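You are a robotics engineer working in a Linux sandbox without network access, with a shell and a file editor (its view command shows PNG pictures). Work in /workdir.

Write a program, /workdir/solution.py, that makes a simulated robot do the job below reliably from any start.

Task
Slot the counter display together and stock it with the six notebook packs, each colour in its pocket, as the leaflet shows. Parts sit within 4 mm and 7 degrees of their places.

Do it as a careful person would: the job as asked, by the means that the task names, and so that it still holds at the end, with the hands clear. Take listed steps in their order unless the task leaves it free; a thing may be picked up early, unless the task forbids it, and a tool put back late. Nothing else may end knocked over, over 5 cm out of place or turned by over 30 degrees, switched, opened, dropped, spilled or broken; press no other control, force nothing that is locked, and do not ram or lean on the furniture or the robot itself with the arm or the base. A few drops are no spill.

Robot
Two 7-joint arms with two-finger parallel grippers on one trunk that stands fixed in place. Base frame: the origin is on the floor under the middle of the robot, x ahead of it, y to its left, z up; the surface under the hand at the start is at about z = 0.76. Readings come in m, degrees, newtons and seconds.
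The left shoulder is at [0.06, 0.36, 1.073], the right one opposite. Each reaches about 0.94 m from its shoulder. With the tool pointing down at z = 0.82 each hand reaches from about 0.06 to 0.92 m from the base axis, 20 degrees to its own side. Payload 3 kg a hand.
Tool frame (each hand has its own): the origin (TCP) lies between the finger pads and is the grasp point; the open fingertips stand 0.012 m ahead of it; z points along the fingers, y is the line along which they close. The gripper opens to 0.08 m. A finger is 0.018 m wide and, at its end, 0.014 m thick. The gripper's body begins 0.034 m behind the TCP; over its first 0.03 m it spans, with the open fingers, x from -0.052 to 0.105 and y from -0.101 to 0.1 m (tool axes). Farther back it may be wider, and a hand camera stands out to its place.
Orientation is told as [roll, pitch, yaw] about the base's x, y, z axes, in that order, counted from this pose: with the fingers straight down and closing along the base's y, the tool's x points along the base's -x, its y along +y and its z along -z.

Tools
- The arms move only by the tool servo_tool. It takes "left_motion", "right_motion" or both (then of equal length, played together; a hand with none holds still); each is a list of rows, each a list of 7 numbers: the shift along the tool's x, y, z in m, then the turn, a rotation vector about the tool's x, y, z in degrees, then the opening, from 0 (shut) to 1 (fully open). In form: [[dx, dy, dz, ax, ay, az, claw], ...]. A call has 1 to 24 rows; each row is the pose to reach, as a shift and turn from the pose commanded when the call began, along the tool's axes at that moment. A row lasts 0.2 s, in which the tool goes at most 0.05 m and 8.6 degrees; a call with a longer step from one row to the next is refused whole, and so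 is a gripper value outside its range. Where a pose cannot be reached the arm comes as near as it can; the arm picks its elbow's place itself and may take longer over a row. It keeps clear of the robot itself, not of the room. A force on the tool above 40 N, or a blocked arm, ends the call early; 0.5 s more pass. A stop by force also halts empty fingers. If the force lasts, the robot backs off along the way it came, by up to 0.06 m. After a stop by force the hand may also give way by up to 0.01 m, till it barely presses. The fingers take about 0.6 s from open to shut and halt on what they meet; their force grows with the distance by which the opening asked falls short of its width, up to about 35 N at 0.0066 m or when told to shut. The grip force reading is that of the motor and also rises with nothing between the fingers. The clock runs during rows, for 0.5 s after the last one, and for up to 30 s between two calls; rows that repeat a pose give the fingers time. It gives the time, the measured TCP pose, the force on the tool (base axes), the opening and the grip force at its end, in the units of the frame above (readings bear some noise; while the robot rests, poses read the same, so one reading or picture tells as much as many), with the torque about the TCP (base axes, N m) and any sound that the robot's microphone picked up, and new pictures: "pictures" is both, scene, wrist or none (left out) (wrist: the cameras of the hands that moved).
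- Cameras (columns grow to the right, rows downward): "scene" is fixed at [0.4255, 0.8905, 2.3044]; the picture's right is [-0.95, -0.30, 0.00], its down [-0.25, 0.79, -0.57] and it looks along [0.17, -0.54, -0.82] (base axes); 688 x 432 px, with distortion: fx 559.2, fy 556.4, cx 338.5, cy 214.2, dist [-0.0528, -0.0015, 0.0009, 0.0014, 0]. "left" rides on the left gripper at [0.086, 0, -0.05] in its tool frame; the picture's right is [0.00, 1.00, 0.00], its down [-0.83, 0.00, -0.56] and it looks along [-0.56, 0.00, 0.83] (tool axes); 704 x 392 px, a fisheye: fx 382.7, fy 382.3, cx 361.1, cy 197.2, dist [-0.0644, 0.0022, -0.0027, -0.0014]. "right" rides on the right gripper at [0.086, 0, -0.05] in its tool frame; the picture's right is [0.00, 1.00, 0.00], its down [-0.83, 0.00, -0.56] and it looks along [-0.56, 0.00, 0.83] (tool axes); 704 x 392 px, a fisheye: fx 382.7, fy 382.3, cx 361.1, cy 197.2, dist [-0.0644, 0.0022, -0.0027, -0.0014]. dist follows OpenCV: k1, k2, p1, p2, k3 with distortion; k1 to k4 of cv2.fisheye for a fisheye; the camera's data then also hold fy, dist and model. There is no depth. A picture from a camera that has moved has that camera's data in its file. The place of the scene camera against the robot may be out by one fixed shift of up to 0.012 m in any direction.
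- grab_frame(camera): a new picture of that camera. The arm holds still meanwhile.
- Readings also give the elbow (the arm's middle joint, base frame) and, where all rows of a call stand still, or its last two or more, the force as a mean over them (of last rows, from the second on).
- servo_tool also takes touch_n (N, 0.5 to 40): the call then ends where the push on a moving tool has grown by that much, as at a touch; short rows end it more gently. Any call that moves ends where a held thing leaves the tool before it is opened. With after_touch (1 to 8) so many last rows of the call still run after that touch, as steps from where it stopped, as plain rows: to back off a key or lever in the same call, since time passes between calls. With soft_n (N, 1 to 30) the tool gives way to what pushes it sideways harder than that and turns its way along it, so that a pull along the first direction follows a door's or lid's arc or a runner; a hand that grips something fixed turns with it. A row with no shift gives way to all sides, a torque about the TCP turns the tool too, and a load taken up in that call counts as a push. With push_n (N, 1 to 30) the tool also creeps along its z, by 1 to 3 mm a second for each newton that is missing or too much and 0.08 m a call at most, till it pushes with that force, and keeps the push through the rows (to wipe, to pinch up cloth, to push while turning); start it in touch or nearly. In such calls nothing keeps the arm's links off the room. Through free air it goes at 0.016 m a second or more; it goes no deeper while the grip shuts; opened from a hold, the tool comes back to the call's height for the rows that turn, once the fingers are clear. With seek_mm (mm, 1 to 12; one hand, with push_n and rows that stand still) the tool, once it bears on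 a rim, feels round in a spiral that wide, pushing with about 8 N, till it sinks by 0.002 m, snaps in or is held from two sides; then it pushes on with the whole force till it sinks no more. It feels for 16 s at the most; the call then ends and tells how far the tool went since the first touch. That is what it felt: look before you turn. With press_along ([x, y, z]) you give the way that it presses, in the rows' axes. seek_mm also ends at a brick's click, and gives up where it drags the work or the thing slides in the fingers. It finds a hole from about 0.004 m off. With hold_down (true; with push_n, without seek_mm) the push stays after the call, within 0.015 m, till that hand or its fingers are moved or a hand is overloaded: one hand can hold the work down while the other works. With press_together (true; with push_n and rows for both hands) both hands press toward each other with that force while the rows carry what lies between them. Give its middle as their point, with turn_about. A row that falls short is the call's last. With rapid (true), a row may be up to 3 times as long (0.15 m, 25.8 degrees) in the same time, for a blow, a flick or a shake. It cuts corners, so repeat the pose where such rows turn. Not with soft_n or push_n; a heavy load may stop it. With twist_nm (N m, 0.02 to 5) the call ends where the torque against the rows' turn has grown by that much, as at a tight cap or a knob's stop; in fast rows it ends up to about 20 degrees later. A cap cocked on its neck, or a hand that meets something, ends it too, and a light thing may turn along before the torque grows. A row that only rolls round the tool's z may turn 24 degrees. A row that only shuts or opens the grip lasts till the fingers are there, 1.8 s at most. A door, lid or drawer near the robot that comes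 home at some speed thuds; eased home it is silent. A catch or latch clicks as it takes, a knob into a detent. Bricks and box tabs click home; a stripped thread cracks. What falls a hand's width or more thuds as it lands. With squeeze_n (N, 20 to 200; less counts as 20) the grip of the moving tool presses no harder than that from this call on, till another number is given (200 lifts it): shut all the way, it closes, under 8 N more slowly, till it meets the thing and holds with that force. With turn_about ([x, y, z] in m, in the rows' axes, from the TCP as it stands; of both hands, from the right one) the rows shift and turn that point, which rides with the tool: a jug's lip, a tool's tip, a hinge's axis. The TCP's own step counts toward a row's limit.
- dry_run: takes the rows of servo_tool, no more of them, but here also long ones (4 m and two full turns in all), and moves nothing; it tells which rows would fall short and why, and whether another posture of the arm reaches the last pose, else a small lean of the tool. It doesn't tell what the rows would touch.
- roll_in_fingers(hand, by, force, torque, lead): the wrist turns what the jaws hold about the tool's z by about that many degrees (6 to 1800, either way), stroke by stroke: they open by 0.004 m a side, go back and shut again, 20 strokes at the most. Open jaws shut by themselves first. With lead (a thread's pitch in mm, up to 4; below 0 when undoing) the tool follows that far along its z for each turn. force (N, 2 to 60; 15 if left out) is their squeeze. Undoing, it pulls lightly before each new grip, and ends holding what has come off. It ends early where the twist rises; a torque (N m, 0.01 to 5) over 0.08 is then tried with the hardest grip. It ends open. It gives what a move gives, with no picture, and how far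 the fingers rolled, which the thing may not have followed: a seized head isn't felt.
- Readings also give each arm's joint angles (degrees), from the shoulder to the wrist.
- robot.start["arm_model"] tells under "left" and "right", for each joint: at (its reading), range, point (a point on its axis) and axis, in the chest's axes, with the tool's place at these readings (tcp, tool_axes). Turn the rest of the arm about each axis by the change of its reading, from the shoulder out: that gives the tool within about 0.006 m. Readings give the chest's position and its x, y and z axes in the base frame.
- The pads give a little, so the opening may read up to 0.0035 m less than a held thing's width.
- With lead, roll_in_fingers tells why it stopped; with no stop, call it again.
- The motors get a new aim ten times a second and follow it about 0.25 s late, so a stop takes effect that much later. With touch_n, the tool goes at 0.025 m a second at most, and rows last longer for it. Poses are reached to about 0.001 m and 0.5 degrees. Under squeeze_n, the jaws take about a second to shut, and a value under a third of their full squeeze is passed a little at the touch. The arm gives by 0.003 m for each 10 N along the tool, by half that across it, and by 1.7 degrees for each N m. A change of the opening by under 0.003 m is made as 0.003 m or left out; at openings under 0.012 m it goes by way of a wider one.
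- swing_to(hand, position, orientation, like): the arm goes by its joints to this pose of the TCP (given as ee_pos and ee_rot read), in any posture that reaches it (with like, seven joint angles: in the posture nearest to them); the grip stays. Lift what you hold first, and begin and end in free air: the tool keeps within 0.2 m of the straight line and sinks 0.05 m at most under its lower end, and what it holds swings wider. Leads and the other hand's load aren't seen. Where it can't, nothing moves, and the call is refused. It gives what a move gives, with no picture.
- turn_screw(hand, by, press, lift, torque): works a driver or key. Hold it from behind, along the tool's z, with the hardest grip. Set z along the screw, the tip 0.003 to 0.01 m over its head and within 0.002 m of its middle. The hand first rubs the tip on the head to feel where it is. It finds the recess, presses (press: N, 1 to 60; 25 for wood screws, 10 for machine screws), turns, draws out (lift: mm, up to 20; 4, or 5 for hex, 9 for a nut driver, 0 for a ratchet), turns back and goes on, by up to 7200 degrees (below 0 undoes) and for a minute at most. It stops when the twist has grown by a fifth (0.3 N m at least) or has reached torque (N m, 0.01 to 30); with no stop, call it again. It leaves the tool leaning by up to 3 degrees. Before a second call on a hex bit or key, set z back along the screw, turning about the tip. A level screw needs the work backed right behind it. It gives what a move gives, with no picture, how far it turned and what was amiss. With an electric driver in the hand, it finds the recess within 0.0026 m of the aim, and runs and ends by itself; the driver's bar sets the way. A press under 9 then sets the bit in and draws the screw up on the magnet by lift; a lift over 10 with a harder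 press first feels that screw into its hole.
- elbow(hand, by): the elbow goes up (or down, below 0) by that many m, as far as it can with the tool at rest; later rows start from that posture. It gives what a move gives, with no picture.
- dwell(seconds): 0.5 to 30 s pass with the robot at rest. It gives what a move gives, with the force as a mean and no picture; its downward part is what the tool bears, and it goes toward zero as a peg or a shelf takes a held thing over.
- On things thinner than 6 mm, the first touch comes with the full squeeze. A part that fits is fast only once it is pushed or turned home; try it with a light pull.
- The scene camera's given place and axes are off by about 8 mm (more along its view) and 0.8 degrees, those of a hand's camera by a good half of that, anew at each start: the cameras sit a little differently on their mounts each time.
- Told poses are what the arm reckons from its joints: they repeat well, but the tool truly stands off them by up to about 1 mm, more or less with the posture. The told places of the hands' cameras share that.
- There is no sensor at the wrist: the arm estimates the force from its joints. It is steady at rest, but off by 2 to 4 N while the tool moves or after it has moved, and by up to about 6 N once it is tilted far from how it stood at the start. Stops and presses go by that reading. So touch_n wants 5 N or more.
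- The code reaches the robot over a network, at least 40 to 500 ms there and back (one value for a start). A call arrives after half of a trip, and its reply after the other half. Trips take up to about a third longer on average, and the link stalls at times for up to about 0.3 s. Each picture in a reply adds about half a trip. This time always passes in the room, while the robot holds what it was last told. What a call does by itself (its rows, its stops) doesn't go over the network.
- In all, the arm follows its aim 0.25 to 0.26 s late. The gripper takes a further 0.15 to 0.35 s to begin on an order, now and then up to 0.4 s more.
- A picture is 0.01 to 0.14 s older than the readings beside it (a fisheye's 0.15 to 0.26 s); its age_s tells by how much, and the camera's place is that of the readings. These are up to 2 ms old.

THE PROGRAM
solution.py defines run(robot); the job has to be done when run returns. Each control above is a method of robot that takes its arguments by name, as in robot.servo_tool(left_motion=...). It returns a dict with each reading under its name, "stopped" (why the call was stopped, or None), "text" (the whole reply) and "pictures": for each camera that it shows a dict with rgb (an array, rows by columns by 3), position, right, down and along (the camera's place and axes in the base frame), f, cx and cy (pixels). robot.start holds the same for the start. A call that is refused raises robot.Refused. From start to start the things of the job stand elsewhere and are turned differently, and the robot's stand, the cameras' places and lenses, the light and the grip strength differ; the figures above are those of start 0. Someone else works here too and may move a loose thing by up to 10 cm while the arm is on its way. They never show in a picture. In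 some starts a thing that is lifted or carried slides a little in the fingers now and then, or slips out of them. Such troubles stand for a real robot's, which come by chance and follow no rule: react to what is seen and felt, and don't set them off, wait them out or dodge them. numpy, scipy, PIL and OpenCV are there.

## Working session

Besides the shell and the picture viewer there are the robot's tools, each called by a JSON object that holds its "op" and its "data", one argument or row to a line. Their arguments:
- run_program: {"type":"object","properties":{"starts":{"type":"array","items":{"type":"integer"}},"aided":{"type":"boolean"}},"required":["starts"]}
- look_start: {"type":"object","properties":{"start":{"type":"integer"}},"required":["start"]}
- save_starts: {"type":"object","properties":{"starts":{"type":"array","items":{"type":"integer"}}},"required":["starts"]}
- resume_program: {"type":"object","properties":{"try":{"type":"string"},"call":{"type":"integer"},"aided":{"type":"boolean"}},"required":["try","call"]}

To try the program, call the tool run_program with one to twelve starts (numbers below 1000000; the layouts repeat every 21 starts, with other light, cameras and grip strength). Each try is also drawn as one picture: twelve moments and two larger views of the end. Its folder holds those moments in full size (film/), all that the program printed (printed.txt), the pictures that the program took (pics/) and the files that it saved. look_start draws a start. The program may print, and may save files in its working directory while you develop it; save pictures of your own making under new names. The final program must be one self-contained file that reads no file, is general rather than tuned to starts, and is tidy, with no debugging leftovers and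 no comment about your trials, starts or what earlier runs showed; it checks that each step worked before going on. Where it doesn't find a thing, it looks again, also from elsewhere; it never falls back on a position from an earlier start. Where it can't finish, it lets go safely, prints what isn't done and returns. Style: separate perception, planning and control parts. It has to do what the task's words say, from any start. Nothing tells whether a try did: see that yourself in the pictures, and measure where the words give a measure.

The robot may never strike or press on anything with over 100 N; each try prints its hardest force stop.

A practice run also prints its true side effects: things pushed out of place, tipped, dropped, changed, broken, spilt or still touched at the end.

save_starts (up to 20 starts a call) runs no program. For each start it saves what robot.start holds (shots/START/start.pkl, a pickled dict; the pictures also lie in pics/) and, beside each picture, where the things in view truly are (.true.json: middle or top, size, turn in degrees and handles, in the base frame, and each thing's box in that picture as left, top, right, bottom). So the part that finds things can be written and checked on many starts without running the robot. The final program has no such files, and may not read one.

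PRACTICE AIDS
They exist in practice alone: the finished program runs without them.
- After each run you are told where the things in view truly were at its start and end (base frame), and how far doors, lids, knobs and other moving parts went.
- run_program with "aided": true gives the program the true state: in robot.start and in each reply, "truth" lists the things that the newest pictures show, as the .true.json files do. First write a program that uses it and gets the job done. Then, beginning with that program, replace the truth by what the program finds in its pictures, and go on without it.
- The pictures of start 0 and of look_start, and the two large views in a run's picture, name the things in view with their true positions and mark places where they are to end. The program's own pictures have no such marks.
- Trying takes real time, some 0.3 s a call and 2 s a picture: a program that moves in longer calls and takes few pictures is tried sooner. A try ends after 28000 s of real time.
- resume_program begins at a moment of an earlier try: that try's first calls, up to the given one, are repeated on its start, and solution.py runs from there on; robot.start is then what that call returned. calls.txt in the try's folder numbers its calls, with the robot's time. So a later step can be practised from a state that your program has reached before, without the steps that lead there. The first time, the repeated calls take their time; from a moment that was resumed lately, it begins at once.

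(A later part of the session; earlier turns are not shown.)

```bash
cd /workdir && sed -n 330,600p src/c_planning.py; cat src/d_control.py
```

```text
    def __init__(self, part, place, scene, drop=0.0):
        self.places, self.drop = [place @ turn for turn in turns_of(part)], drop
        self.scene = [body for body in scene if body is not part]

    def ways(self, options, least=0.0015):
        """The grasps that suit the goal, each with the pose that it gives the part; the best first."""
        found = [(grasp, place) for place in self.places
                 for grasp in usable(options, raised(place, self.drop), self.scene, least=least)]
        return sorted(found, key=lambda way: way[0].cost)


def plan_grasp(part, scene, goal=None, least=0.0015):
    """The best plain grasp that has reach and room both where the part is and at its goal."""
    options = ways_to_take(part, plain_grasps(part.kind), scene, least)
    if goal is not None:
        options = [grasp for grasp, _ in goal.ways(options)]
    return options[0] if options else None


def cost_of(grasp):
    return np.inf if grasp is None else grasp.cost


def plan_pick(part, scene, goal):
    """A grasp for a part in any pose: one that suits the goal, or else one from which the other
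    hand can take it over."""
    grasp = plan_grasp(part, scene, goal)
    if grasp is not None and not part.snags:
        return grasp
    options = ways_to_take(part, all_grasps(part.kind), scene)
    direct = next((grasp for grasp, _ in goal.ways(options)), None)
    takers = [grasp for grasp, _ in goal.ways(all_grasps(part.kind))] if options else []
    for giver in options[:40:2]:
        if giver.cost + 6 < cost_of(direct) and plan_meeting(part, giver, takers, [b for b in scene if b is not part]):
            return giver
    return direct


MEETINGS = np.array([pose((x, y, z), yaw, pitch, roll) for x in (0.45, 0.55, 0.68) for y in (0, 0.13, -0.13)
                     for z in (0.93, 1.02, 1.12) for yaw in both_ways(0, 30) for pitch in both_ways(0, 25)
                     for roll in both_ways(0, 20)])


def plan_meeting(part, giver, takers, scene):
    """Where one hand can offer the part so that the other gets one of the takers' grasps.
    Returns that grasp and the part's pose."""
    giving = [body for back in (0, 0.04) for body in hand_bodies(backed_off(giver.grip, back), giver.gape)]
    wrist = apply(giver.grip, (0, 0, -WRIST_TO_TCP))
    takers = [grasp for grasp in takers if grasp.hand != giver.hand
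              and np.linalg.norm(apply(grasp.grip, (0, 0, -WRIST_TO_TCP)) - wrist) > WRISTS_APART]
    for taker in with_room(takers, np.eye(4), giving, (0, 0.035, STAND_OFF), HANDS_APART)[:8]:
        grips = {grasp.hand: grasp.grip for grasp in (giver, taker)}
        across = unit(apply(grips["left"], (0, 0, -WRIST_TO_TCP)) - apply(grips["right"], (0, 0, -WRIST_TO_TCP)))
        up = -grips["left"][:3, 2] - grips["right"][:3, 2] + 0.05 * (grips["left"][:3, 0] + grips["right"][:3, 0])
        up = unit(up - (up @ across) * across)
        frame = pose((giver.grip + taker.grip)[:3, 3] / 2)
        frame[:3, :3] = np.transpose([np.cross(across, up), across, up])
        places = MEETINGS @ inverse(frame)
        able, strain = np.ones(len(places), bool), 3 * places[:, 2, 3] + 2 * np.abs(places[:, 1, 3])
        for hand, back in itertools.product(HANDS, (0, STAND_OFF)):
            tools = backed_off(places @ grips[hand], back)
            arm = Wrist(hand, tools)
            able &= reaches(hand, tools) & (tilt_of(tools) < 100)
            strain += (tilt_of(tools) / 70) ** 2 + ((arm.bend - 70) / 70) ** 2 + (arm.twist / TWIST_SPAN) ** 4
        movers = [Body(part.kind, np.eye(4)), *giving, *hand_bodies(backed_off(taker.grip, 0.03), FULL_OPENING)]
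        places = places[able][np.argsort(strain[able])[:60]]
        places = places[clearance(movers, places, [*scene, TABLE]) >= 0.05]
        if len(places):
            return taker.changed(part=part), places[0]
    return None


def entering_pose(kind, place):
    """How a part goes down toward its place: a panel with its back corner first, and a part for
    a pocket a little off the back wall."""
    if kind == "panel":
        corner = pose((0.07, 0, 0))
        return place @ corner @ pose(pitch=2.5) @ inverse(corner)
    return pose((0, -0.0015 * (kind in POCKETED), 0)) @ place


def looking_pose(target, bearing, distance, dip=CAMERA_DIP, tilt=0.0):
    """The tool's pose whose camera sees the target from that far, along that bearing and dip."""
    tool = tool_pose((0, 0, 0), bearing, -tilt)
    ray = pose(yaw=bearing, pitch=dip)[:3, 0]
    return pose(target - distance * ray - apply(tool, CAMERA_IN_TOOL)) @ tool


def plan_lookout(hand, target, bearings, scene, keep_off=(), distances=(0.24, 0.28, 0.32, 0.36, 0.4, 0.45),
                 slants=((45, 0), (35, 12), (60, 0))):
    """Where an empty hand can stand to see the target: near to it, and along a liked bearing."""
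    options = itertools.product(enumerate(bearings), enumerate(distances), enumerate(slants))
    movers = hand_movers(FULL_OPENING)
    for (_, bearing), (_, distance), (_, slant) in sorted(options, key=lambda o: sum(rank for rank, _ in o)):
        tool = looking_pose(target, bearing, distance, *slant)
        if (reaches(hand, tool) and tool[2, 3] > TABLE_Z + 0.06 and clearance(movers, tool, scene)[0] >= 0.03
                and clearance(movers, tool, keep_off, 0.08)[0] >= 0.07):
            return tool
    return None


TABLE_FRONT = 0.39                              # no thing is set down nearer than this
SITE_X, SITE_YAW = 0.53, -90.0
SITE_SHIFT, SITE_TURN = 0.015, 6.0              # how near to the site is near enough


def plan_site(plinth, scene):
    """Where the display is to be built: facing the robot, in reach of both hands, clear of the racks."""
    sites = [pose((SITE_X, y, TABLE_Z), SITE_YAW) for y in np.arange(-0.12, 0.121, 0.01)]
    deep = Body("plinth", pose((0, 0.05, 0)), Shape().block(*plinth.shape.size[:2] + (0, 0.1), PLINTH_TOP))
    room = clearance([deep], sites, scene, 0.06)
    return sites[int(np.argmax(room - 0.2 * np.abs([site[1, 3] for site in sites])))]


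def turn_to(place, goal):
    return wrap(yaw_of(goal) - yaw_of(place))


def swept_by(plinth, site):
    """The room that the plinth takes on its way to the site, and with the fingertips that turn it there."""
    shift, turn = site[:3, 3] - plinth.pose[:3, 3], turn_to(plinth.pose, site)
    wide = Shape().block(*plinth.shape.size[:2] + 0.04 * (abs(turn) > SITE_TURN), PLINTH_TOP)
    return ([Body("plinth", pose(shift * share) @ plinth.pose) for share in np.linspace(0, 1, 6)]
            + [Body("plinth", site @ pose(yaw=-turn * share), wide) for share in np.linspace(0, 1, 2 + int(abs(turn) / 12))])


def free_run(hand, tools, scene):
    """The first of these poses, as far as the shut hand has reach and room."""
    tools = list(itertools.takewhile(lambda tool: reaches(hand, tool), tools))
    return tools and tools[:np.argmin(np.r_[clearance(hand_movers(0.0), tools, scene, 0.01) >= 0.008, False])]


def plan_drag(plinth, site, scene):
    """Fingertips on the plinth's leading rim draw it toward the site. Returns the hand and its poses."""
    shift = site[:3, 3] - plinth.pose[:3, 3]
    heading, rim = unit(shift @ plinth.pose[:3, :3]), plinth.shape.size[:2] / 2 - 0.017
    point = apply(plinth.pose, heading / np.max(np.abs(heading[:2]) / rim) + (PLINTH_TOP + FINGER_TIP) * EZ)
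    runs = [(hand, free_run(hand, [tool_pose(point + shift * share, yaw * SIDE[hand])
                                   for share in np.linspace(0, 1, 20)], scene))
            for hand, yaw in itertools.product(HANDS, (-90, -45, -135, 0))]
    return max(((hand, run) for hand, run in runs if len(run) > 3), default=None,
               key=lambda option: len(option[1]) - Wrist(option[0], option[1][0]).stretch)


def plan_turn(plinth, site, scene):
    """Both hands take the plinth between their shut fingertips and turn it toward the site as far as
    they can. Returns each hand's pose in the plinth's frame, and the plinth's poses."""
    turn, half, movers = turn_to(plinth.pose, site), plinth.shape.size / 2, hand_movers(0.0)
    shift = site[:3, 3] - plinth.pose[:3, 3]
    places = [pose(shift * min(1, share * abs(turn) / 30)) @ plinth.pose @ pose(yaw=turn * share)
              for share in np.linspace(0, 1, 2 + int(abs(turn) / 3))]

    def holds(hand, out):
        sideways = np.sign(turn) * np.cross(EZ, out)
        for share, yaw in itertools.product(both_ways(0, 0.5, 1), range(0, 360, 45)):
            lever = share * min(0.07, np.abs(sideways) @ half - 0.025)
            away = np.abs(out) @ half + np.abs(out @ pose(yaw=yaw)[:3, :3]) @ (0.009, 0.017, 0) + 0.007
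            grip = tool_pose(out * away + sideways * lever + (0.014 + FINGER_TIP) * EZ, yaw)
            tools = itertools.takewhile(lambda tool: SIDE[hand] * (tool[1, 3] - plinth.pose[1, 3]) > 0.06,
                                        (place @ grip for place in places))
            run = free_run(hand, tools, scene)
            if len(run) >= min(4, len(places)):
                yield grip, lever, len(run), SIDE[hand] * run[len(run) // 2][1, 0]

    options = []
    for out in (EX, EY, -EX, -EY):
        for pair in itertools.product(holds("left", out), holds("right", -out)):
            grips, levers, counts, cameras_out = zip(*pair)
            if 0 <= sum(levers) <= 0.08:
                options.append((min(counts) + sum(cameras_out) / 2 - 10 * abs(levers[0] - levers[1]), min(counts), grips))
    for _, count, (left, right) in sorted(options, key=lambda option: -option[0]):
        if clearance(movers, inverse(right) @ left, movers, 0.1)[0] >= 0.085:
            return {"left": left, "right": right}, places[:count]
    return None


def plan_nudge(riser, scene):
    """A riser that has no room for the hand round it is drawn along its length by a fingertip on
    its top, till it has. Returns the hand and its poses."""
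    others, shape = [body for body in scene if body is not riser], [Body(riser.kind, np.eye(4))]
    top = apply(riser.pose, (0, 0, riser.shape.size[2] + FINGER_TIP))
    for distance in sorted(both_ways(*np.arange(0.02, 0.25, 0.02)), key=abs):
        shifts = [pose(riser.pose[:3, 0] * distance * share) for share in np.linspace(0.1, 1, 10)]
        moved = Body(riser.kind, shifts[-1] @ riser.pose)
        if (moved.middle[0] < TABLE_FRONT or clearance(shape, [s @ riser.pose for s in shifts], others).min() < 0.008
                or plan_grasp(moved, others, least=0.008) is None):
            continue
        for hand, tilt, yaw in itertools.product(sorted(HANDS, key=lambda h: -SIDE[h] * top[1]), (0, 15), range(0, 360, 30)):
            tool = tool_pose(top, yaw, 0) @ pose(pitch=-tilt)
            path = [tool, *(shift @ tool for shift in shifts)]
            if all(reaches(hand, step) for step in path) and clearance(hand_movers(0), path, others).min() >= 0.008:
                return hand, path
    return None


def table_spots(near, span):
    """Places on the strip of table in front of the racks, the nearest first."""
    spots = [pose((x, y, TABLE_Z), yaw) for x in np.arange(TABLE_FRONT, 0.6, 0.025) for y in np.arange(*span, 0.025)
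             for yaw in (0, 90) if (y > span[0] + 0.04 if yaw else x > TABLE_FRONT + 0.02)]
    return sorted(spots, key=lambda spot: np.linalg.norm(spot[:3, 3] - near))


def plan_aside(hold, held, scene):
    """A free spot for a part that is held in that pose, with its lowest face on the table."""
    up = held[:3, np.argmax(np.abs(held[2, :3]))]
    level = step_pose([0, 0, 0, *Rotation.align_vectors([EZ], [up * np.sign(up[2])])[0].as_rotvec(degrees=True)]) @ held
    middle, lowest = apply(level, hold.part.shape.middle), apply(level, hold.part.shape.corners)[:, 2].min()
    places = np.array(table_spots(middle, (-0.6, 0.6))) @ pose((-middle[0], -middle[1], -lowest)) @ level
    rooms = clearance([Body(hold.part.kind, np.eye(4))], places, scene)
    return next((place for margin in (0.055, 0.02) for place in places[rooms >= margin]
                 if usable([hold], place, scene)), None)


SMALL_PULL, SMALL_TURN = 0.04, 20.0             # well short of putting a rack out of place


def plan_pull(rack, scene):
    """Where a rack is to be drawn so that its parts can be taken. The board rack goes back later;
    the others stay, and are drawn only a little."""
    base = rack[0]
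    origin, yaw = base.pose[:3, 3], yaw_of(base.pose)
    if base.kind == "post stand":
        way = unit((SHOULDER["left" if origin[1] > 0 else "right"] - origin) * (1, 1, 0))
        turn = np.clip(wrap(np.degrees(np.arctan2(way[1], way[0])) + 90 - yaw, 180), -SMALL_TURN, SMALL_TURN)
        places = [pose(origin + way * SMALL_PULL * shift, yaw + turn * share)
                  for shift in (1, 0.75, 0.5) for share in (1, 0.5, 0)]
    else:
        places = [base.pose @ pose((0, -pull, 0)) for pull in np.arange(0.025, 0.2, 0.01)]
        places = [place for place in places if all_handy(rack, place @ pose((0, 0.008, 0)), scene)
                  if base.kind == "board rack" or gap_between(base.pose, place)[0] < SMALL_PULL]
    return next((place for place in places if clearance([Body(base.kind, np.eye(4))], place, scene)[0] >= 0.008
                 and plan_handle(rack, place, scene)), None)


def all_handy(rack, place, scene):
    """Whether the rack's parts could be taken from straight above, were it at that place."""
    motion = place @ inverse(rack[0].pose)
    return all(usable([grasp for grasp in plain_grasps(part.kind) if tilt_of(grasp.grip) < 1], motion @ part.pose, scene)
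               for part in rack[1:])


def plan_handle(rack, place, scene):
    """The foremost part by which the rack can be slid to that place, and the grasp for it."""
    for part in sorted(rack[1:], key=lambda part: part.middle[0]):
        options = ways_to_take(part, plain_grasps(part.kind), [*scene, *rack])
        for grasp in usable(options, place @ inverse(rack[0].pose) @ part.pose, scene):
            return grasp.changed(part=part)
    return None


# ======================================================================================
# CONTROL
# ======================================================================================

GIVE = 0.0004                                   # of an arm, for each newton
PLAIN_POSTURE = [30, -30, 0, 140, 0, 65, 30]


class Trouble(Exception):
    """A step did not go as planned."""


class FellShort(Trouble):
    """A hand came only near to its goal."""


class Arms:
    """Moves the arms through poses of the base frame, and keeps their latest readings."""

    ROWS = 22

    def __init__(self, robot):
        self.robot, self.state = robot, robot.start
        self.aim = {hand: self.tool(hand) for hand in HANDS}
        self.claw = {hand: min(1.0, self.opening(hand) / FULL_OPENING) for hand in HANDS}
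        self.gripping = set()

    def call(self, control, **arguments):
        try:
            return getattr(self.robot, control)(**arguments)
        except self.robot.Refused as refusal:
            raise Trouble(f"the robot refused: {refusal}") from refusal

    def tool(self, hand):
        roll, pitch, yaw = self.state[f"{hand}_ee_rot"]
        return pose(self.state[f"{hand}_ee_pos"], yaw, pitch, roll) @ DOWN

    def opening(self, hand):
        return self.state[f"{hand}_gripper_width"]

    def force(self, hand):
        return np.array(self.state[f"{hand}_contact_force"])

    def holds(self, hand):
        """Whether something keeps the fingers wider apart than they were told."""
        return self.opening(hand) > self.claw[hand] * FULL_OPENING + 0.0018

    def picture(self, hand):
        return self.call("grab_frame", camera=hand)["pictures"][hand]

    def play(self, pieces, **options):
        motions = {f"{hand}_motion": [[*pose_step(inverse(self.aim[hand]) @ tool).tolist(), self.claw[hand]]
                                      for tool in piece] for hand, piece in pieces.items()}
        self.state = self.call("servo_tool", **motions, **options)
        for hand, piece in pieces.items():
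            self.aim[hand] = self.tool(hand) if self.state["stopped"] else piece[-1]

    def follow(self, paths, **options):
        """Takes each hand through its poses, one row each. Returns why it stopped early, if so."""
        for first in range(0, max(map(len, paths.values())), self.ROWS):
            self.play({hand: path[first:first + self.ROWS] for hand, path in paths.items()}, **options)
            for hand in self.gripping:
                if not self.holds(hand):
                    raise Trouble(f"the {hand} hand has lost what it held")
            if self.state["stopped"]:
                return self.state["stopped"]
        return None

    def travel(self, hand, path):
        """A move through free air."""
        stopped = self.follow({hand: path})
        distance, angle = gap_between(self.tool(hand), path[-1])
        if not stopped and (distance > 0.002 or angle > 1):
            self.aim[hand] = self.tool(hand)
            stopped = self.follow({hand: leg(hand, self.aim[hand], path[-1]) + path[-1:]})
            distance, angle = gap_between(self.tool(hand), path[-1])
        if stopped:
            raise Trouble(f"the {hand} hand was {stopped}")
        if distance > 0.008 or angle > 3:
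            self.aim[hand] = self.tool(hand)
            raise FellShort(f"the {hand} hand fell short of its goal")
        self.aim[hand] = blend(self.aim[hand], self.tool(hand), 0.3)

    def straight(self, hand, goal, step=0.03):
        self.travel(hand, leg(hand, self.aim[hand], goal, step))

    def wound_up(self, hand):
        """Whether the elbow has wandered off to one side."""
        return not -80 < self.state[f"{hand}_joint angles"][2] < 25

    def unwind(self, hand, tool):
        """Takes up the plain posture for this pose; the hand may swing wide meanwhile."""
        turn = Rotation.from_matrix((tool @ DOWN)[:3, :3]).as_euler("xyz", degrees=True)
        self.state = self.call("swing_to", hand=hand, position=tool[:3, 3].tolist(), orientation=turn.tolist(),
                               like=PLAIN_POSTURE)
        self.aim[hand] = self.tool(hand) if self.state["stopped"] else tool

    def settle(self, hand, goal, point, tolerance=0.0003):
        """Goes to the pose, then trims it till a point of the tool's frame reads as in place."""
        self.straight(hand, goal, 0.015)
        for _ in range(3):
            miss = apply(goal, point) - apply(self.tool(hand), point)
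            if np.linalg.norm(miss) < tolerance:
                break
            self.follow({hand: [pose(0.8 * miss) @ self.aim[hand]] * 2})

    def probe(self, hand, shifts, newtons=8.0):
        """Moves through shifts from the present aim till the tool touches. Tells whether it did."""
        return self.follow({hand: [pose(shift) @ self.aim[hand] for shift in shifts]}, touch_n=newtons) is not None

    def wiggle(self, hand, frame, width):
        """Presses down lightly while the tool sways along and about the axes of a level frame."""
        phases = np.linspace(0, 2 * np.pi, self.ROWS + 1)[1:]
        sways = [pose((0.5 * width * np.sin(3 * phase), width * np.sin(2 * phase), 0), 200 * width * np.sin(3 * phase))
                 for phase in phases]
        self.follow({hand: [frame @ sway @ inverse(frame) @ self.aim[hand] for sway in sways]},
                    push_n=7, press_along=(-self.aim[hand][2, :3]).tolist())
        self.aim[hand] = raised(self.tool(hand), -GIVE * max(0, self.force(hand)[2]))

    def carry_between(self, motions):
        """Both hands press toward each other while they make these motions."""
        self.follow({hand: [motion @ self.aim[hand] for motion in motions] for hand in HANDS},
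                    push_n=12, press_together=True)
        self.aim = {hand: self.tool(hand) for hand in HANDS}

    def set_opening(self, hand, width, squeeze=200):
        claw = float(np.clip(width / FULL_OPENING, 0, 1))
        if claw != self.claw[hand]:
            self.claw[hand] = claw
            self.play({hand: [self.aim[hand]] * 2}, squeeze_n=squeeze)
```

```bash
cd /workdir && sed -n 1,350p src/e_job.py
```

```text
# ======================================================================================
# JOB
# ======================================================================================

REST = {hand: tool_pose((0.38, 0.57 * SIDE[hand], 1.06)) for hand in HANDS}
SURVEYS = (
    (("left", (0.4, 0.22, 1.12), 0, 0), ("left", (0.6, 0.25, 1.12), 0, 0),
     ("right", (0.4, -0.2, 1.12), 0, 0), ("right", (0.62, -0.2, 1.13), -25, 0),
     ("right", (0.74, -0.4, 1.13), 10, -10)),
    (("left", (0.42, 0.45, 1.15), -50, 0), ("left", (0.66, 0.3, 1.15), -90, 0),
     ("left", (0.42, 0.15, 1.15), 30, 0), ("right", (0.42, -0.15, 1.15), -30, 0),
     ("right", (0.45, -0.5, 1.15), 40, 0), ("right", (0.72, -0.2, 1.15), -40, -10)),
)
ATTEMPTS = 7
SEATED = 0.007                                  # a part this near to its floor is past all narrows


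class Handling:
    """Moves the hands among the things on the table: looks, takes, hands over and puts down."""

    def __init__(self, robot):
        self.arms, self.table = Arms(robot), Table()
        self.held = {}                  # hand: the grasp that it has made

    # ---- Moving and looking

    def view(self, hand):
        arms = self.arms
        return View(arms.picture(hand), hand, self.table.mounts[hand],
                    {h: arms.tool(h) for h in HANDS}, {h: arms.opening(h) for h in HANDS})

    def movers(self, hand):
        return hand_movers(self.arms.opening(hand), self.held.get(hand))

    def hand_at(self, hand):
        """The hand and its load, where they are now."""
        bodies = self.movers(hand)
        move_bodies(bodies, self.arms.aim[hand])
        return bodies

    def loaded_hand(self, hand):
        return self.hand_at(hand) if hand in self.held else []

    def go(self, hand, goal, make_way=True):
        """Takes a hand and its load along a free route; an idle hand in the way goes to rest first."""
        other = OTHER[hand]
        path, room = route(hand, self.arms.aim[hand], goal, self.movers(hand), self.table.scene() + self.loaded_hand(other))
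        if room < -0.002:
            raise Trouble(f"there is no free way for the {hand} hand")
        if make_way and other not in self.held:
            if clearance(self.movers(hand), path, self.hand_at(other), 0.08).min() < 0.065:
                self.rest(other)
        self.arms.travel(hand, path)

    def rest(self, hand):
        with suppress(FellShort):
            self.go(hand, REST[hand], make_way=False)
        if self.arms.wound_up(hand):
            self.arms.unwind(hand, REST[hand])

    def lower(self, hand, distance, newtons=8.0, narrows=()):
        """Goes down that far, gently at first, at last and past the narrows, which are given as depths.
        Returns how much of the way is left."""
        start = self.arms.tool(hand)[2, 3]
        depths = np.linspace(0, distance, int(np.ceil(max(distance, 0) / 0.0011)) + 1)[1:]
        near = np.abs(depths[:, None] - [0.003, *narrows, distance - 0.003]).min(1) < 0.0045
        self.arms.probe(hand, [-depth * EZ for depth in depths[near | (np.arange(len(depths)) % 8 == 0)]], newtons)
        return distance - (start - self.arms.tool(hand)[2, 3])

    def look_from(self, hand, tool):
        self.arms.set_opening(hand, FULL_OPENING)
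        with suppress(FellShort):
            self.go(hand, tool)
        return self.view(hand)

    def lookout(self, hand, target, bearings, **options):
        """Where an empty hand can see the target from. Its bearings count toward the other side."""
        return plan_lookout(hand, target, [-SIDE[hand] * bearing for bearing in bearings],
                            self.table.scene(), self.loaded_hand(OTHER[hand]), **options)

    def look_at(self, hand, target, bearings, **options):
        tool = self.lookout(hand, target, bearings, **options)
        if tool is None:
            raise Trouble(f"the {hand} hand finds no place to look from")
        return self.look_from(hand, tool)

    def look_round(self, target):
        """Views of the table round the target, from high up and from one side after another."""
        near = "left" if target[1] > 0 else "right"
        for hand, bearing in ((near, 130), (near, 65), (near, 0), (OTHER[near], 50), (OTHER[near], 105), (near, -55)):
            tool = self.lookout(hand, np.array([*target[:2], TABLE_Z + 0.03]), (bearing, bearing - 20, bearing + 20),
                                distances=(0.38, 0.44, 0.5), slants=((65, 0), (52, 0)))
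            if tool is not None and hand not in self.held:
                if OTHER[hand] not in self.held:
                    self.rest(OTHER[hand])
                yield self.look_from(hand, tool)

    def survey(self):
        views = []
        for hand in HANDS:
            self.arms.straight(hand, raised(self.arms.aim[hand], 1.12 - self.arms.aim[hand][2, 3]))
        for stations in SURVEYS:
            for hand in HANDS:
                self.arms.straight(OTHER[hand], raised(REST[OTHER[hand]], 0.06), 0.045)
                for _, position, yaw, pitch in (station for station in stations if station[0] == hand):
                    self.arms.straight(hand, tool_pose(position, yaw, pitch), 0.045)
                    views.append(self.view(hand))
            missing = self.table.read(views)
            if missing is None:
                return
        raise Trouble(f"the {missing} was not found")

    def locate(self, group, views, span=0.012):
        """Makes sure of a group's place from these views, or else from further ones."""
        if self.table.confirm(views, group, span, [body for hand in self.held for body in self.hand_at(hand)[2:]]):
            return
        if group in self.table.loose:
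            self.search_for(group[0])
            return
        views = []
        for view in self.look_round(group[0].middle):
            views.append(view)
            if self.table.find_again(views, group):
                return
        raise Trouble(f"the {group[0].name} is lost")

    def search_for(self, part):
        """Looks for a part that is not where it was: round that place first, then farther off."""
        self.table.lose(part)
        views = []
        for shift in ((0, 0, 0), (-0.12, 0.14, 0), (-0.12, -0.14, 0), (0.16, 0, 0)):
            target, views = part.middle + shift, views[:2]
            for count, view in enumerate(self.look_round(target), 1):
                views.append(view)
                if count == 4 and self.table.find_lost(views, part, target):
                    return
            if len(views) > 1 and self.table.find_lost(views, part, target):
                return
        raise Trouble(f"the {part.name} is lost")

    # ---- Taking and putting down

    def take(self, plan, name):
        """Grips a part. The plan gives the grasp, with its part, for things as they stand now."""
        for _ in range(6):
            grasp = plan()
            if grasp is None:
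                raise Trouble(f"the {name} cannot be gripped where it is")
            hand, part, tool = grasp.hand, grasp.part, grasp.part.pose @ grasp.grip
            group = self.table.group_of(part)
            views = [self.look_from(hand, within_reach(hand, backed_off(tool, STAND_OFF)))]
            stand_off = self.arms.aim[hand]
            self.locate(group, views)
            distance, angle = gap_between(tool, part.pose @ grasp.grip)
            if distance > 0.008 or angle > 5 or self.arms.aim[hand] is not stand_off:
                continue
            if part is not group[0] and not self.table.measure_racked(views, part):
                self.search_for(part)
            elif self.close_on(grasp):
                return hand
        raise Trouble(f"the {name} could not be gripped")

    def close_on(self, grasp):
        """Goes in from the stand-off and grips. Fingers that take a thin part by its edges first
        feel for what it lies on."""
        arms, hand, part, tool = self.arms, grasp.hand, grasp.part, grasp.part.pose @ grasp.grip
        way_in = [within_reach(hand, backed_off(tool, back)) for back in np.linspace(grasp.depth + 0.011, 0, 10)]
        arms.set_opening(hand, grasp.gape)
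        arms.straight(hand, way_in[0], 0.015)
        if not arms.follow({hand: way_in}, touch_n=8):
            arms.settle(hand, tool, np.zeros(3), 0.0006)
            if grasp.depth < PLATE and arms.probe(hand, np.outer(np.arange(1, 6) * 0.001, tool[:3, 2]), 6):
                arms.straight(hand, backed_off(arms.aim[hand], 0.0004))
            asked, squeeze = hold_for(part, grasp)
            arms.set_opening(hand, asked, squeeze)
            if max(asked + 0.002, grasp.width - 0.003) < arms.opening(hand) < grasp.width + 0.003:
                self.held[hand] = grasp
                arms.gripping.add(hand)
                return True
            arms.set_opening(hand, grasp.gape)
        part.snags.append(grasp.grip)
        arms.straight(hand, within_reach(hand, backed_off(tool, STAND_OFF)), 0.015)
        return False

    def lift_out(self, hand):
        part, tool = self.held[hand].part, self.arms.aim[hand]
        part.homes.append(part.pose)
        self.table.remove(part)
        shift = way_out(part, tool, self.movers(hand), self.table.scene())
        self.arms.straight(hand, within_reach(hand, pose(shift) @ tool), 0.008)

    def let_go(self, hand):
        hold = self.held.pop(hand)
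        self.arms.gripping.discard(hand)
        self.arms.set_opening(hand, hold.gape)
        self.arms.straight(hand, within_reach(hand, backed_off(self.arms.aim[hand], hold.depth + 0.018)), 0.012)

    def hand_over(self, giver, goal):
        """The other hand takes the part over, with a grasp that suits the goal."""
        hold, taker = self.held[giver], OTHER[giver]
        part = hold.part
        meeting = plan_meeting(part, hold, [grasp for grasp, _ in goal.ways(all_grasps(part.kind))], self.table.scene())
        if meeting is None:
            raise Trouble(f"the {part.name} cannot be handed over")
        grasp, place = meeting
        self.rest(taker)
        self.go(giver, place @ hold.grip)
        for _ in range(3):
            part.pose = self.arms.tool(giver) @ inverse(hold.grip)
            views = [self.look_from(taker, backed_off(part.pose @ grasp.grip, STAND_OFF)), self.view(giver)]
            before = part.pose
            if not self.table.measure_offered(views, part, self.arms.tool(giver)):
                raise Trouble(f"the {part.name} is not to be seen in the fingers")
            hold.grip = inverse(part.pose) @ self.arms.tool(giver)
            if gap_between(before @ grasp.grip, part.pose @ grasp.grip)[0] < 0.008 and self.close_on(grasp):
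                self.let_go(giver)
                self.rest(giver)
                return
        raise Trouble(f"the {part.name} could not be handed over")

    def pick(self, part, goal):
        """Gets the part into a hand in a way that suits the goal. Returns that hand and the part's pose there."""
        if not self.held:
            self.lift_out(self.take(lambda: plan_pick(part, self.table.scene(), goal), part.name))
        for _ in HANDS:
            (hand, hold), = self.held.items()
            for _, place in goal.ways([hold], least=0.0):
                return hand, place
            self.hand_over(hand, goal)
        raise Trouble(f"the {part.name} is held the wrong way")

    def put_down(self, hand, place):
        hold = self.held[hand]
        self.go(hand, raised(place @ hold.grip, 0.035))
        self.lower(hand, 0.037)
        hold.part.pose = max((place @ turn for turn in turns_of(hold.part)), key=lambda turned: turned[2, 2].round(2))
        self.table.loose.append([hold.part])
        self.let_go(hand)

    def put_aside(self, hand):
        """Puts what the hand holds on a free spot of the table, the way up that it is held."""
        hold = self.held[hand]
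        held = self.arms.aim[hand] @ inverse(hold.grip)
        place = plan_aside(hold, held, self.table.scene())
        if place is None:
            raise Trouble(f"there is no room to put the {hold.part.name} down")
        self.put_down(hand, place)

    def free_hands(self):
        """After a step that went wrong: notes what has left the fingers, and takes empty hands into free air."""
        arms, table = self.arms, self.table
        for hand, hold in list(self.held.items()):
            if hold.part in table.scene():
                self.let_go(hand)
            elif not arms.holds(hand):
                del self.held[hand]
                arms.gripping.discard(hand)
                if not self.held:
                    hold.part.pose = arms.tool(hand) @ inverse(hold.grip)
                    table.lose(hold.part)
        for hand in HANDS:
            if hand not in self.held:
                with suppress(FellShort):
                    for tool in (backed_off(arms.aim[hand], 0.04), raised(backed_off(arms.aim[hand], 0.04), 0.03)):
                        if tool[2, 3] < REST[hand][2, 3] + 0.1:
                            arms.straight(hand, within_reach(hand, tool), 0.015)

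    # ---- Sliding things over the table

    def hover(self, tools, group):
        """Brings shut hands over these poses. Tells whether the group still stands as it did."""
        before = group[0].pose
        for hand in HANDS:
            if hand not in tools or len(tools) > 1 and hand == "right":
                self.rest(hand)
        for hand, tool in tools.items():
            self.arms.set_opening(hand, 0)
            self.go(hand, raised(tool, 0.05), make_way=False)
        self.locate(group, [self.view(hand) for hand in tools])
        distance, angle = gap_between(before, group[0].pose)
        return distance < 0.005 and angle < 2 and all(self.arms.claw[hand] == 0 for hand in tools)

    def rise_and_see(self, hands, group):
        aim = self.arms.aim
        self.arms.follow({hand: [raised(aim[hand], lift) for lift in (0.01, 0.04, 0.07, 0.1)] for hand in hands})
        aim.update({hand: self.arms.tool(hand) for hand in hands})
        self.locate(group, [self.view(hand) for hand in hands], 0.03)

    def drag(self, group, hand, tools, newtons):
        """Draws a thing over the table with shut fingertips on its top."""
        arms = self.arms
        if self.hover({hand: tools[0]}, group):
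            arms.straight(hand, raised(tools[0], 0.006))
            if self.lower(hand, 0.012, 6) > 0.001:
                start = arms.tool(hand)
                path = [pose(tool[:3, 3] - tools[0][:3, 3]) @ arms.aim[hand] for tool in tools]
                arms.follow({hand: path[:1] * 2 + path}, push_n=newtons)
                arms.aim[hand] = arms.tool(hand)
                move_bodies(group, pose((arms.tool(hand) - start)[:3, 3] * (1, 1, 0)))
            self.rise_and_see([hand], group)

    def nudge(self, part):
        """Draws a part to where it can be gripped. Tells whether there was a way to."""
        plan = plan_nudge(part, self.table.scene())
        if plan is not None:
            self.drag(self.table.group_of(part), *plan, 6)
        return plan is not None


class Job(Handling):
    """The leaflet's steps, and what has to be made ready for them."""

    def __init__(self, robot):
        super().__init__(robot)
        self.steps = leaflet()
        self.site, self.homes = None, {}

    # ---- Making room

    def frame_at_site(self):
        return [Body("plinth", self.site), *self.table.display[1:],
                *(Body(step.name, self.site @ step.place) for step in self.steps_left()
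                  if step.name == "panel" or step.name in BOARD_HEIGHT)]

    def clear_away(self, zone):
        """Sets aside the risers that stand in the zone, or where they could not be gripped later."""
        table, frame = self.table, self.frame_at_site()

        def fine(riser, others):
            place = next(step.place for step in self.steps if step.name == riser.kind)
            pocket = Goal(riser, self.site @ place, frame, POCKETED[riser.kind])
            return (clearance([Body(riser.kind, np.eye(4))], riser.pose, zone)[0] >= 0.02
                    and plan_grasp(riser, others + frame, pocket) is not None)

        def goals_for(riser):
            others = table.scene(without=[riser])
            low, high = sorted(rack[0].pose[1, 3] for rack in table.racks[:2])
            spots = table_spots(riser.middle, (low - 0.115, high + 0.25))
            rooms = clearance([Body(riser.kind, np.eye(4))], spots, [*others, *frame, *zone])
            for margin, (spot, room) in itertools.product((0.05, 0.025), zip(spots, rooms)):
                if room >= margin and fine(Body(riser.kind, spot), others):
                    yield Goal(riser, spot, others)

        for _ in range(12):
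            risers = [part for part, in table.loose if "riser" in part.kind
                      and not fine(part, table.scene(without=[part, *table.display]))]
            if not risers:
                return
```

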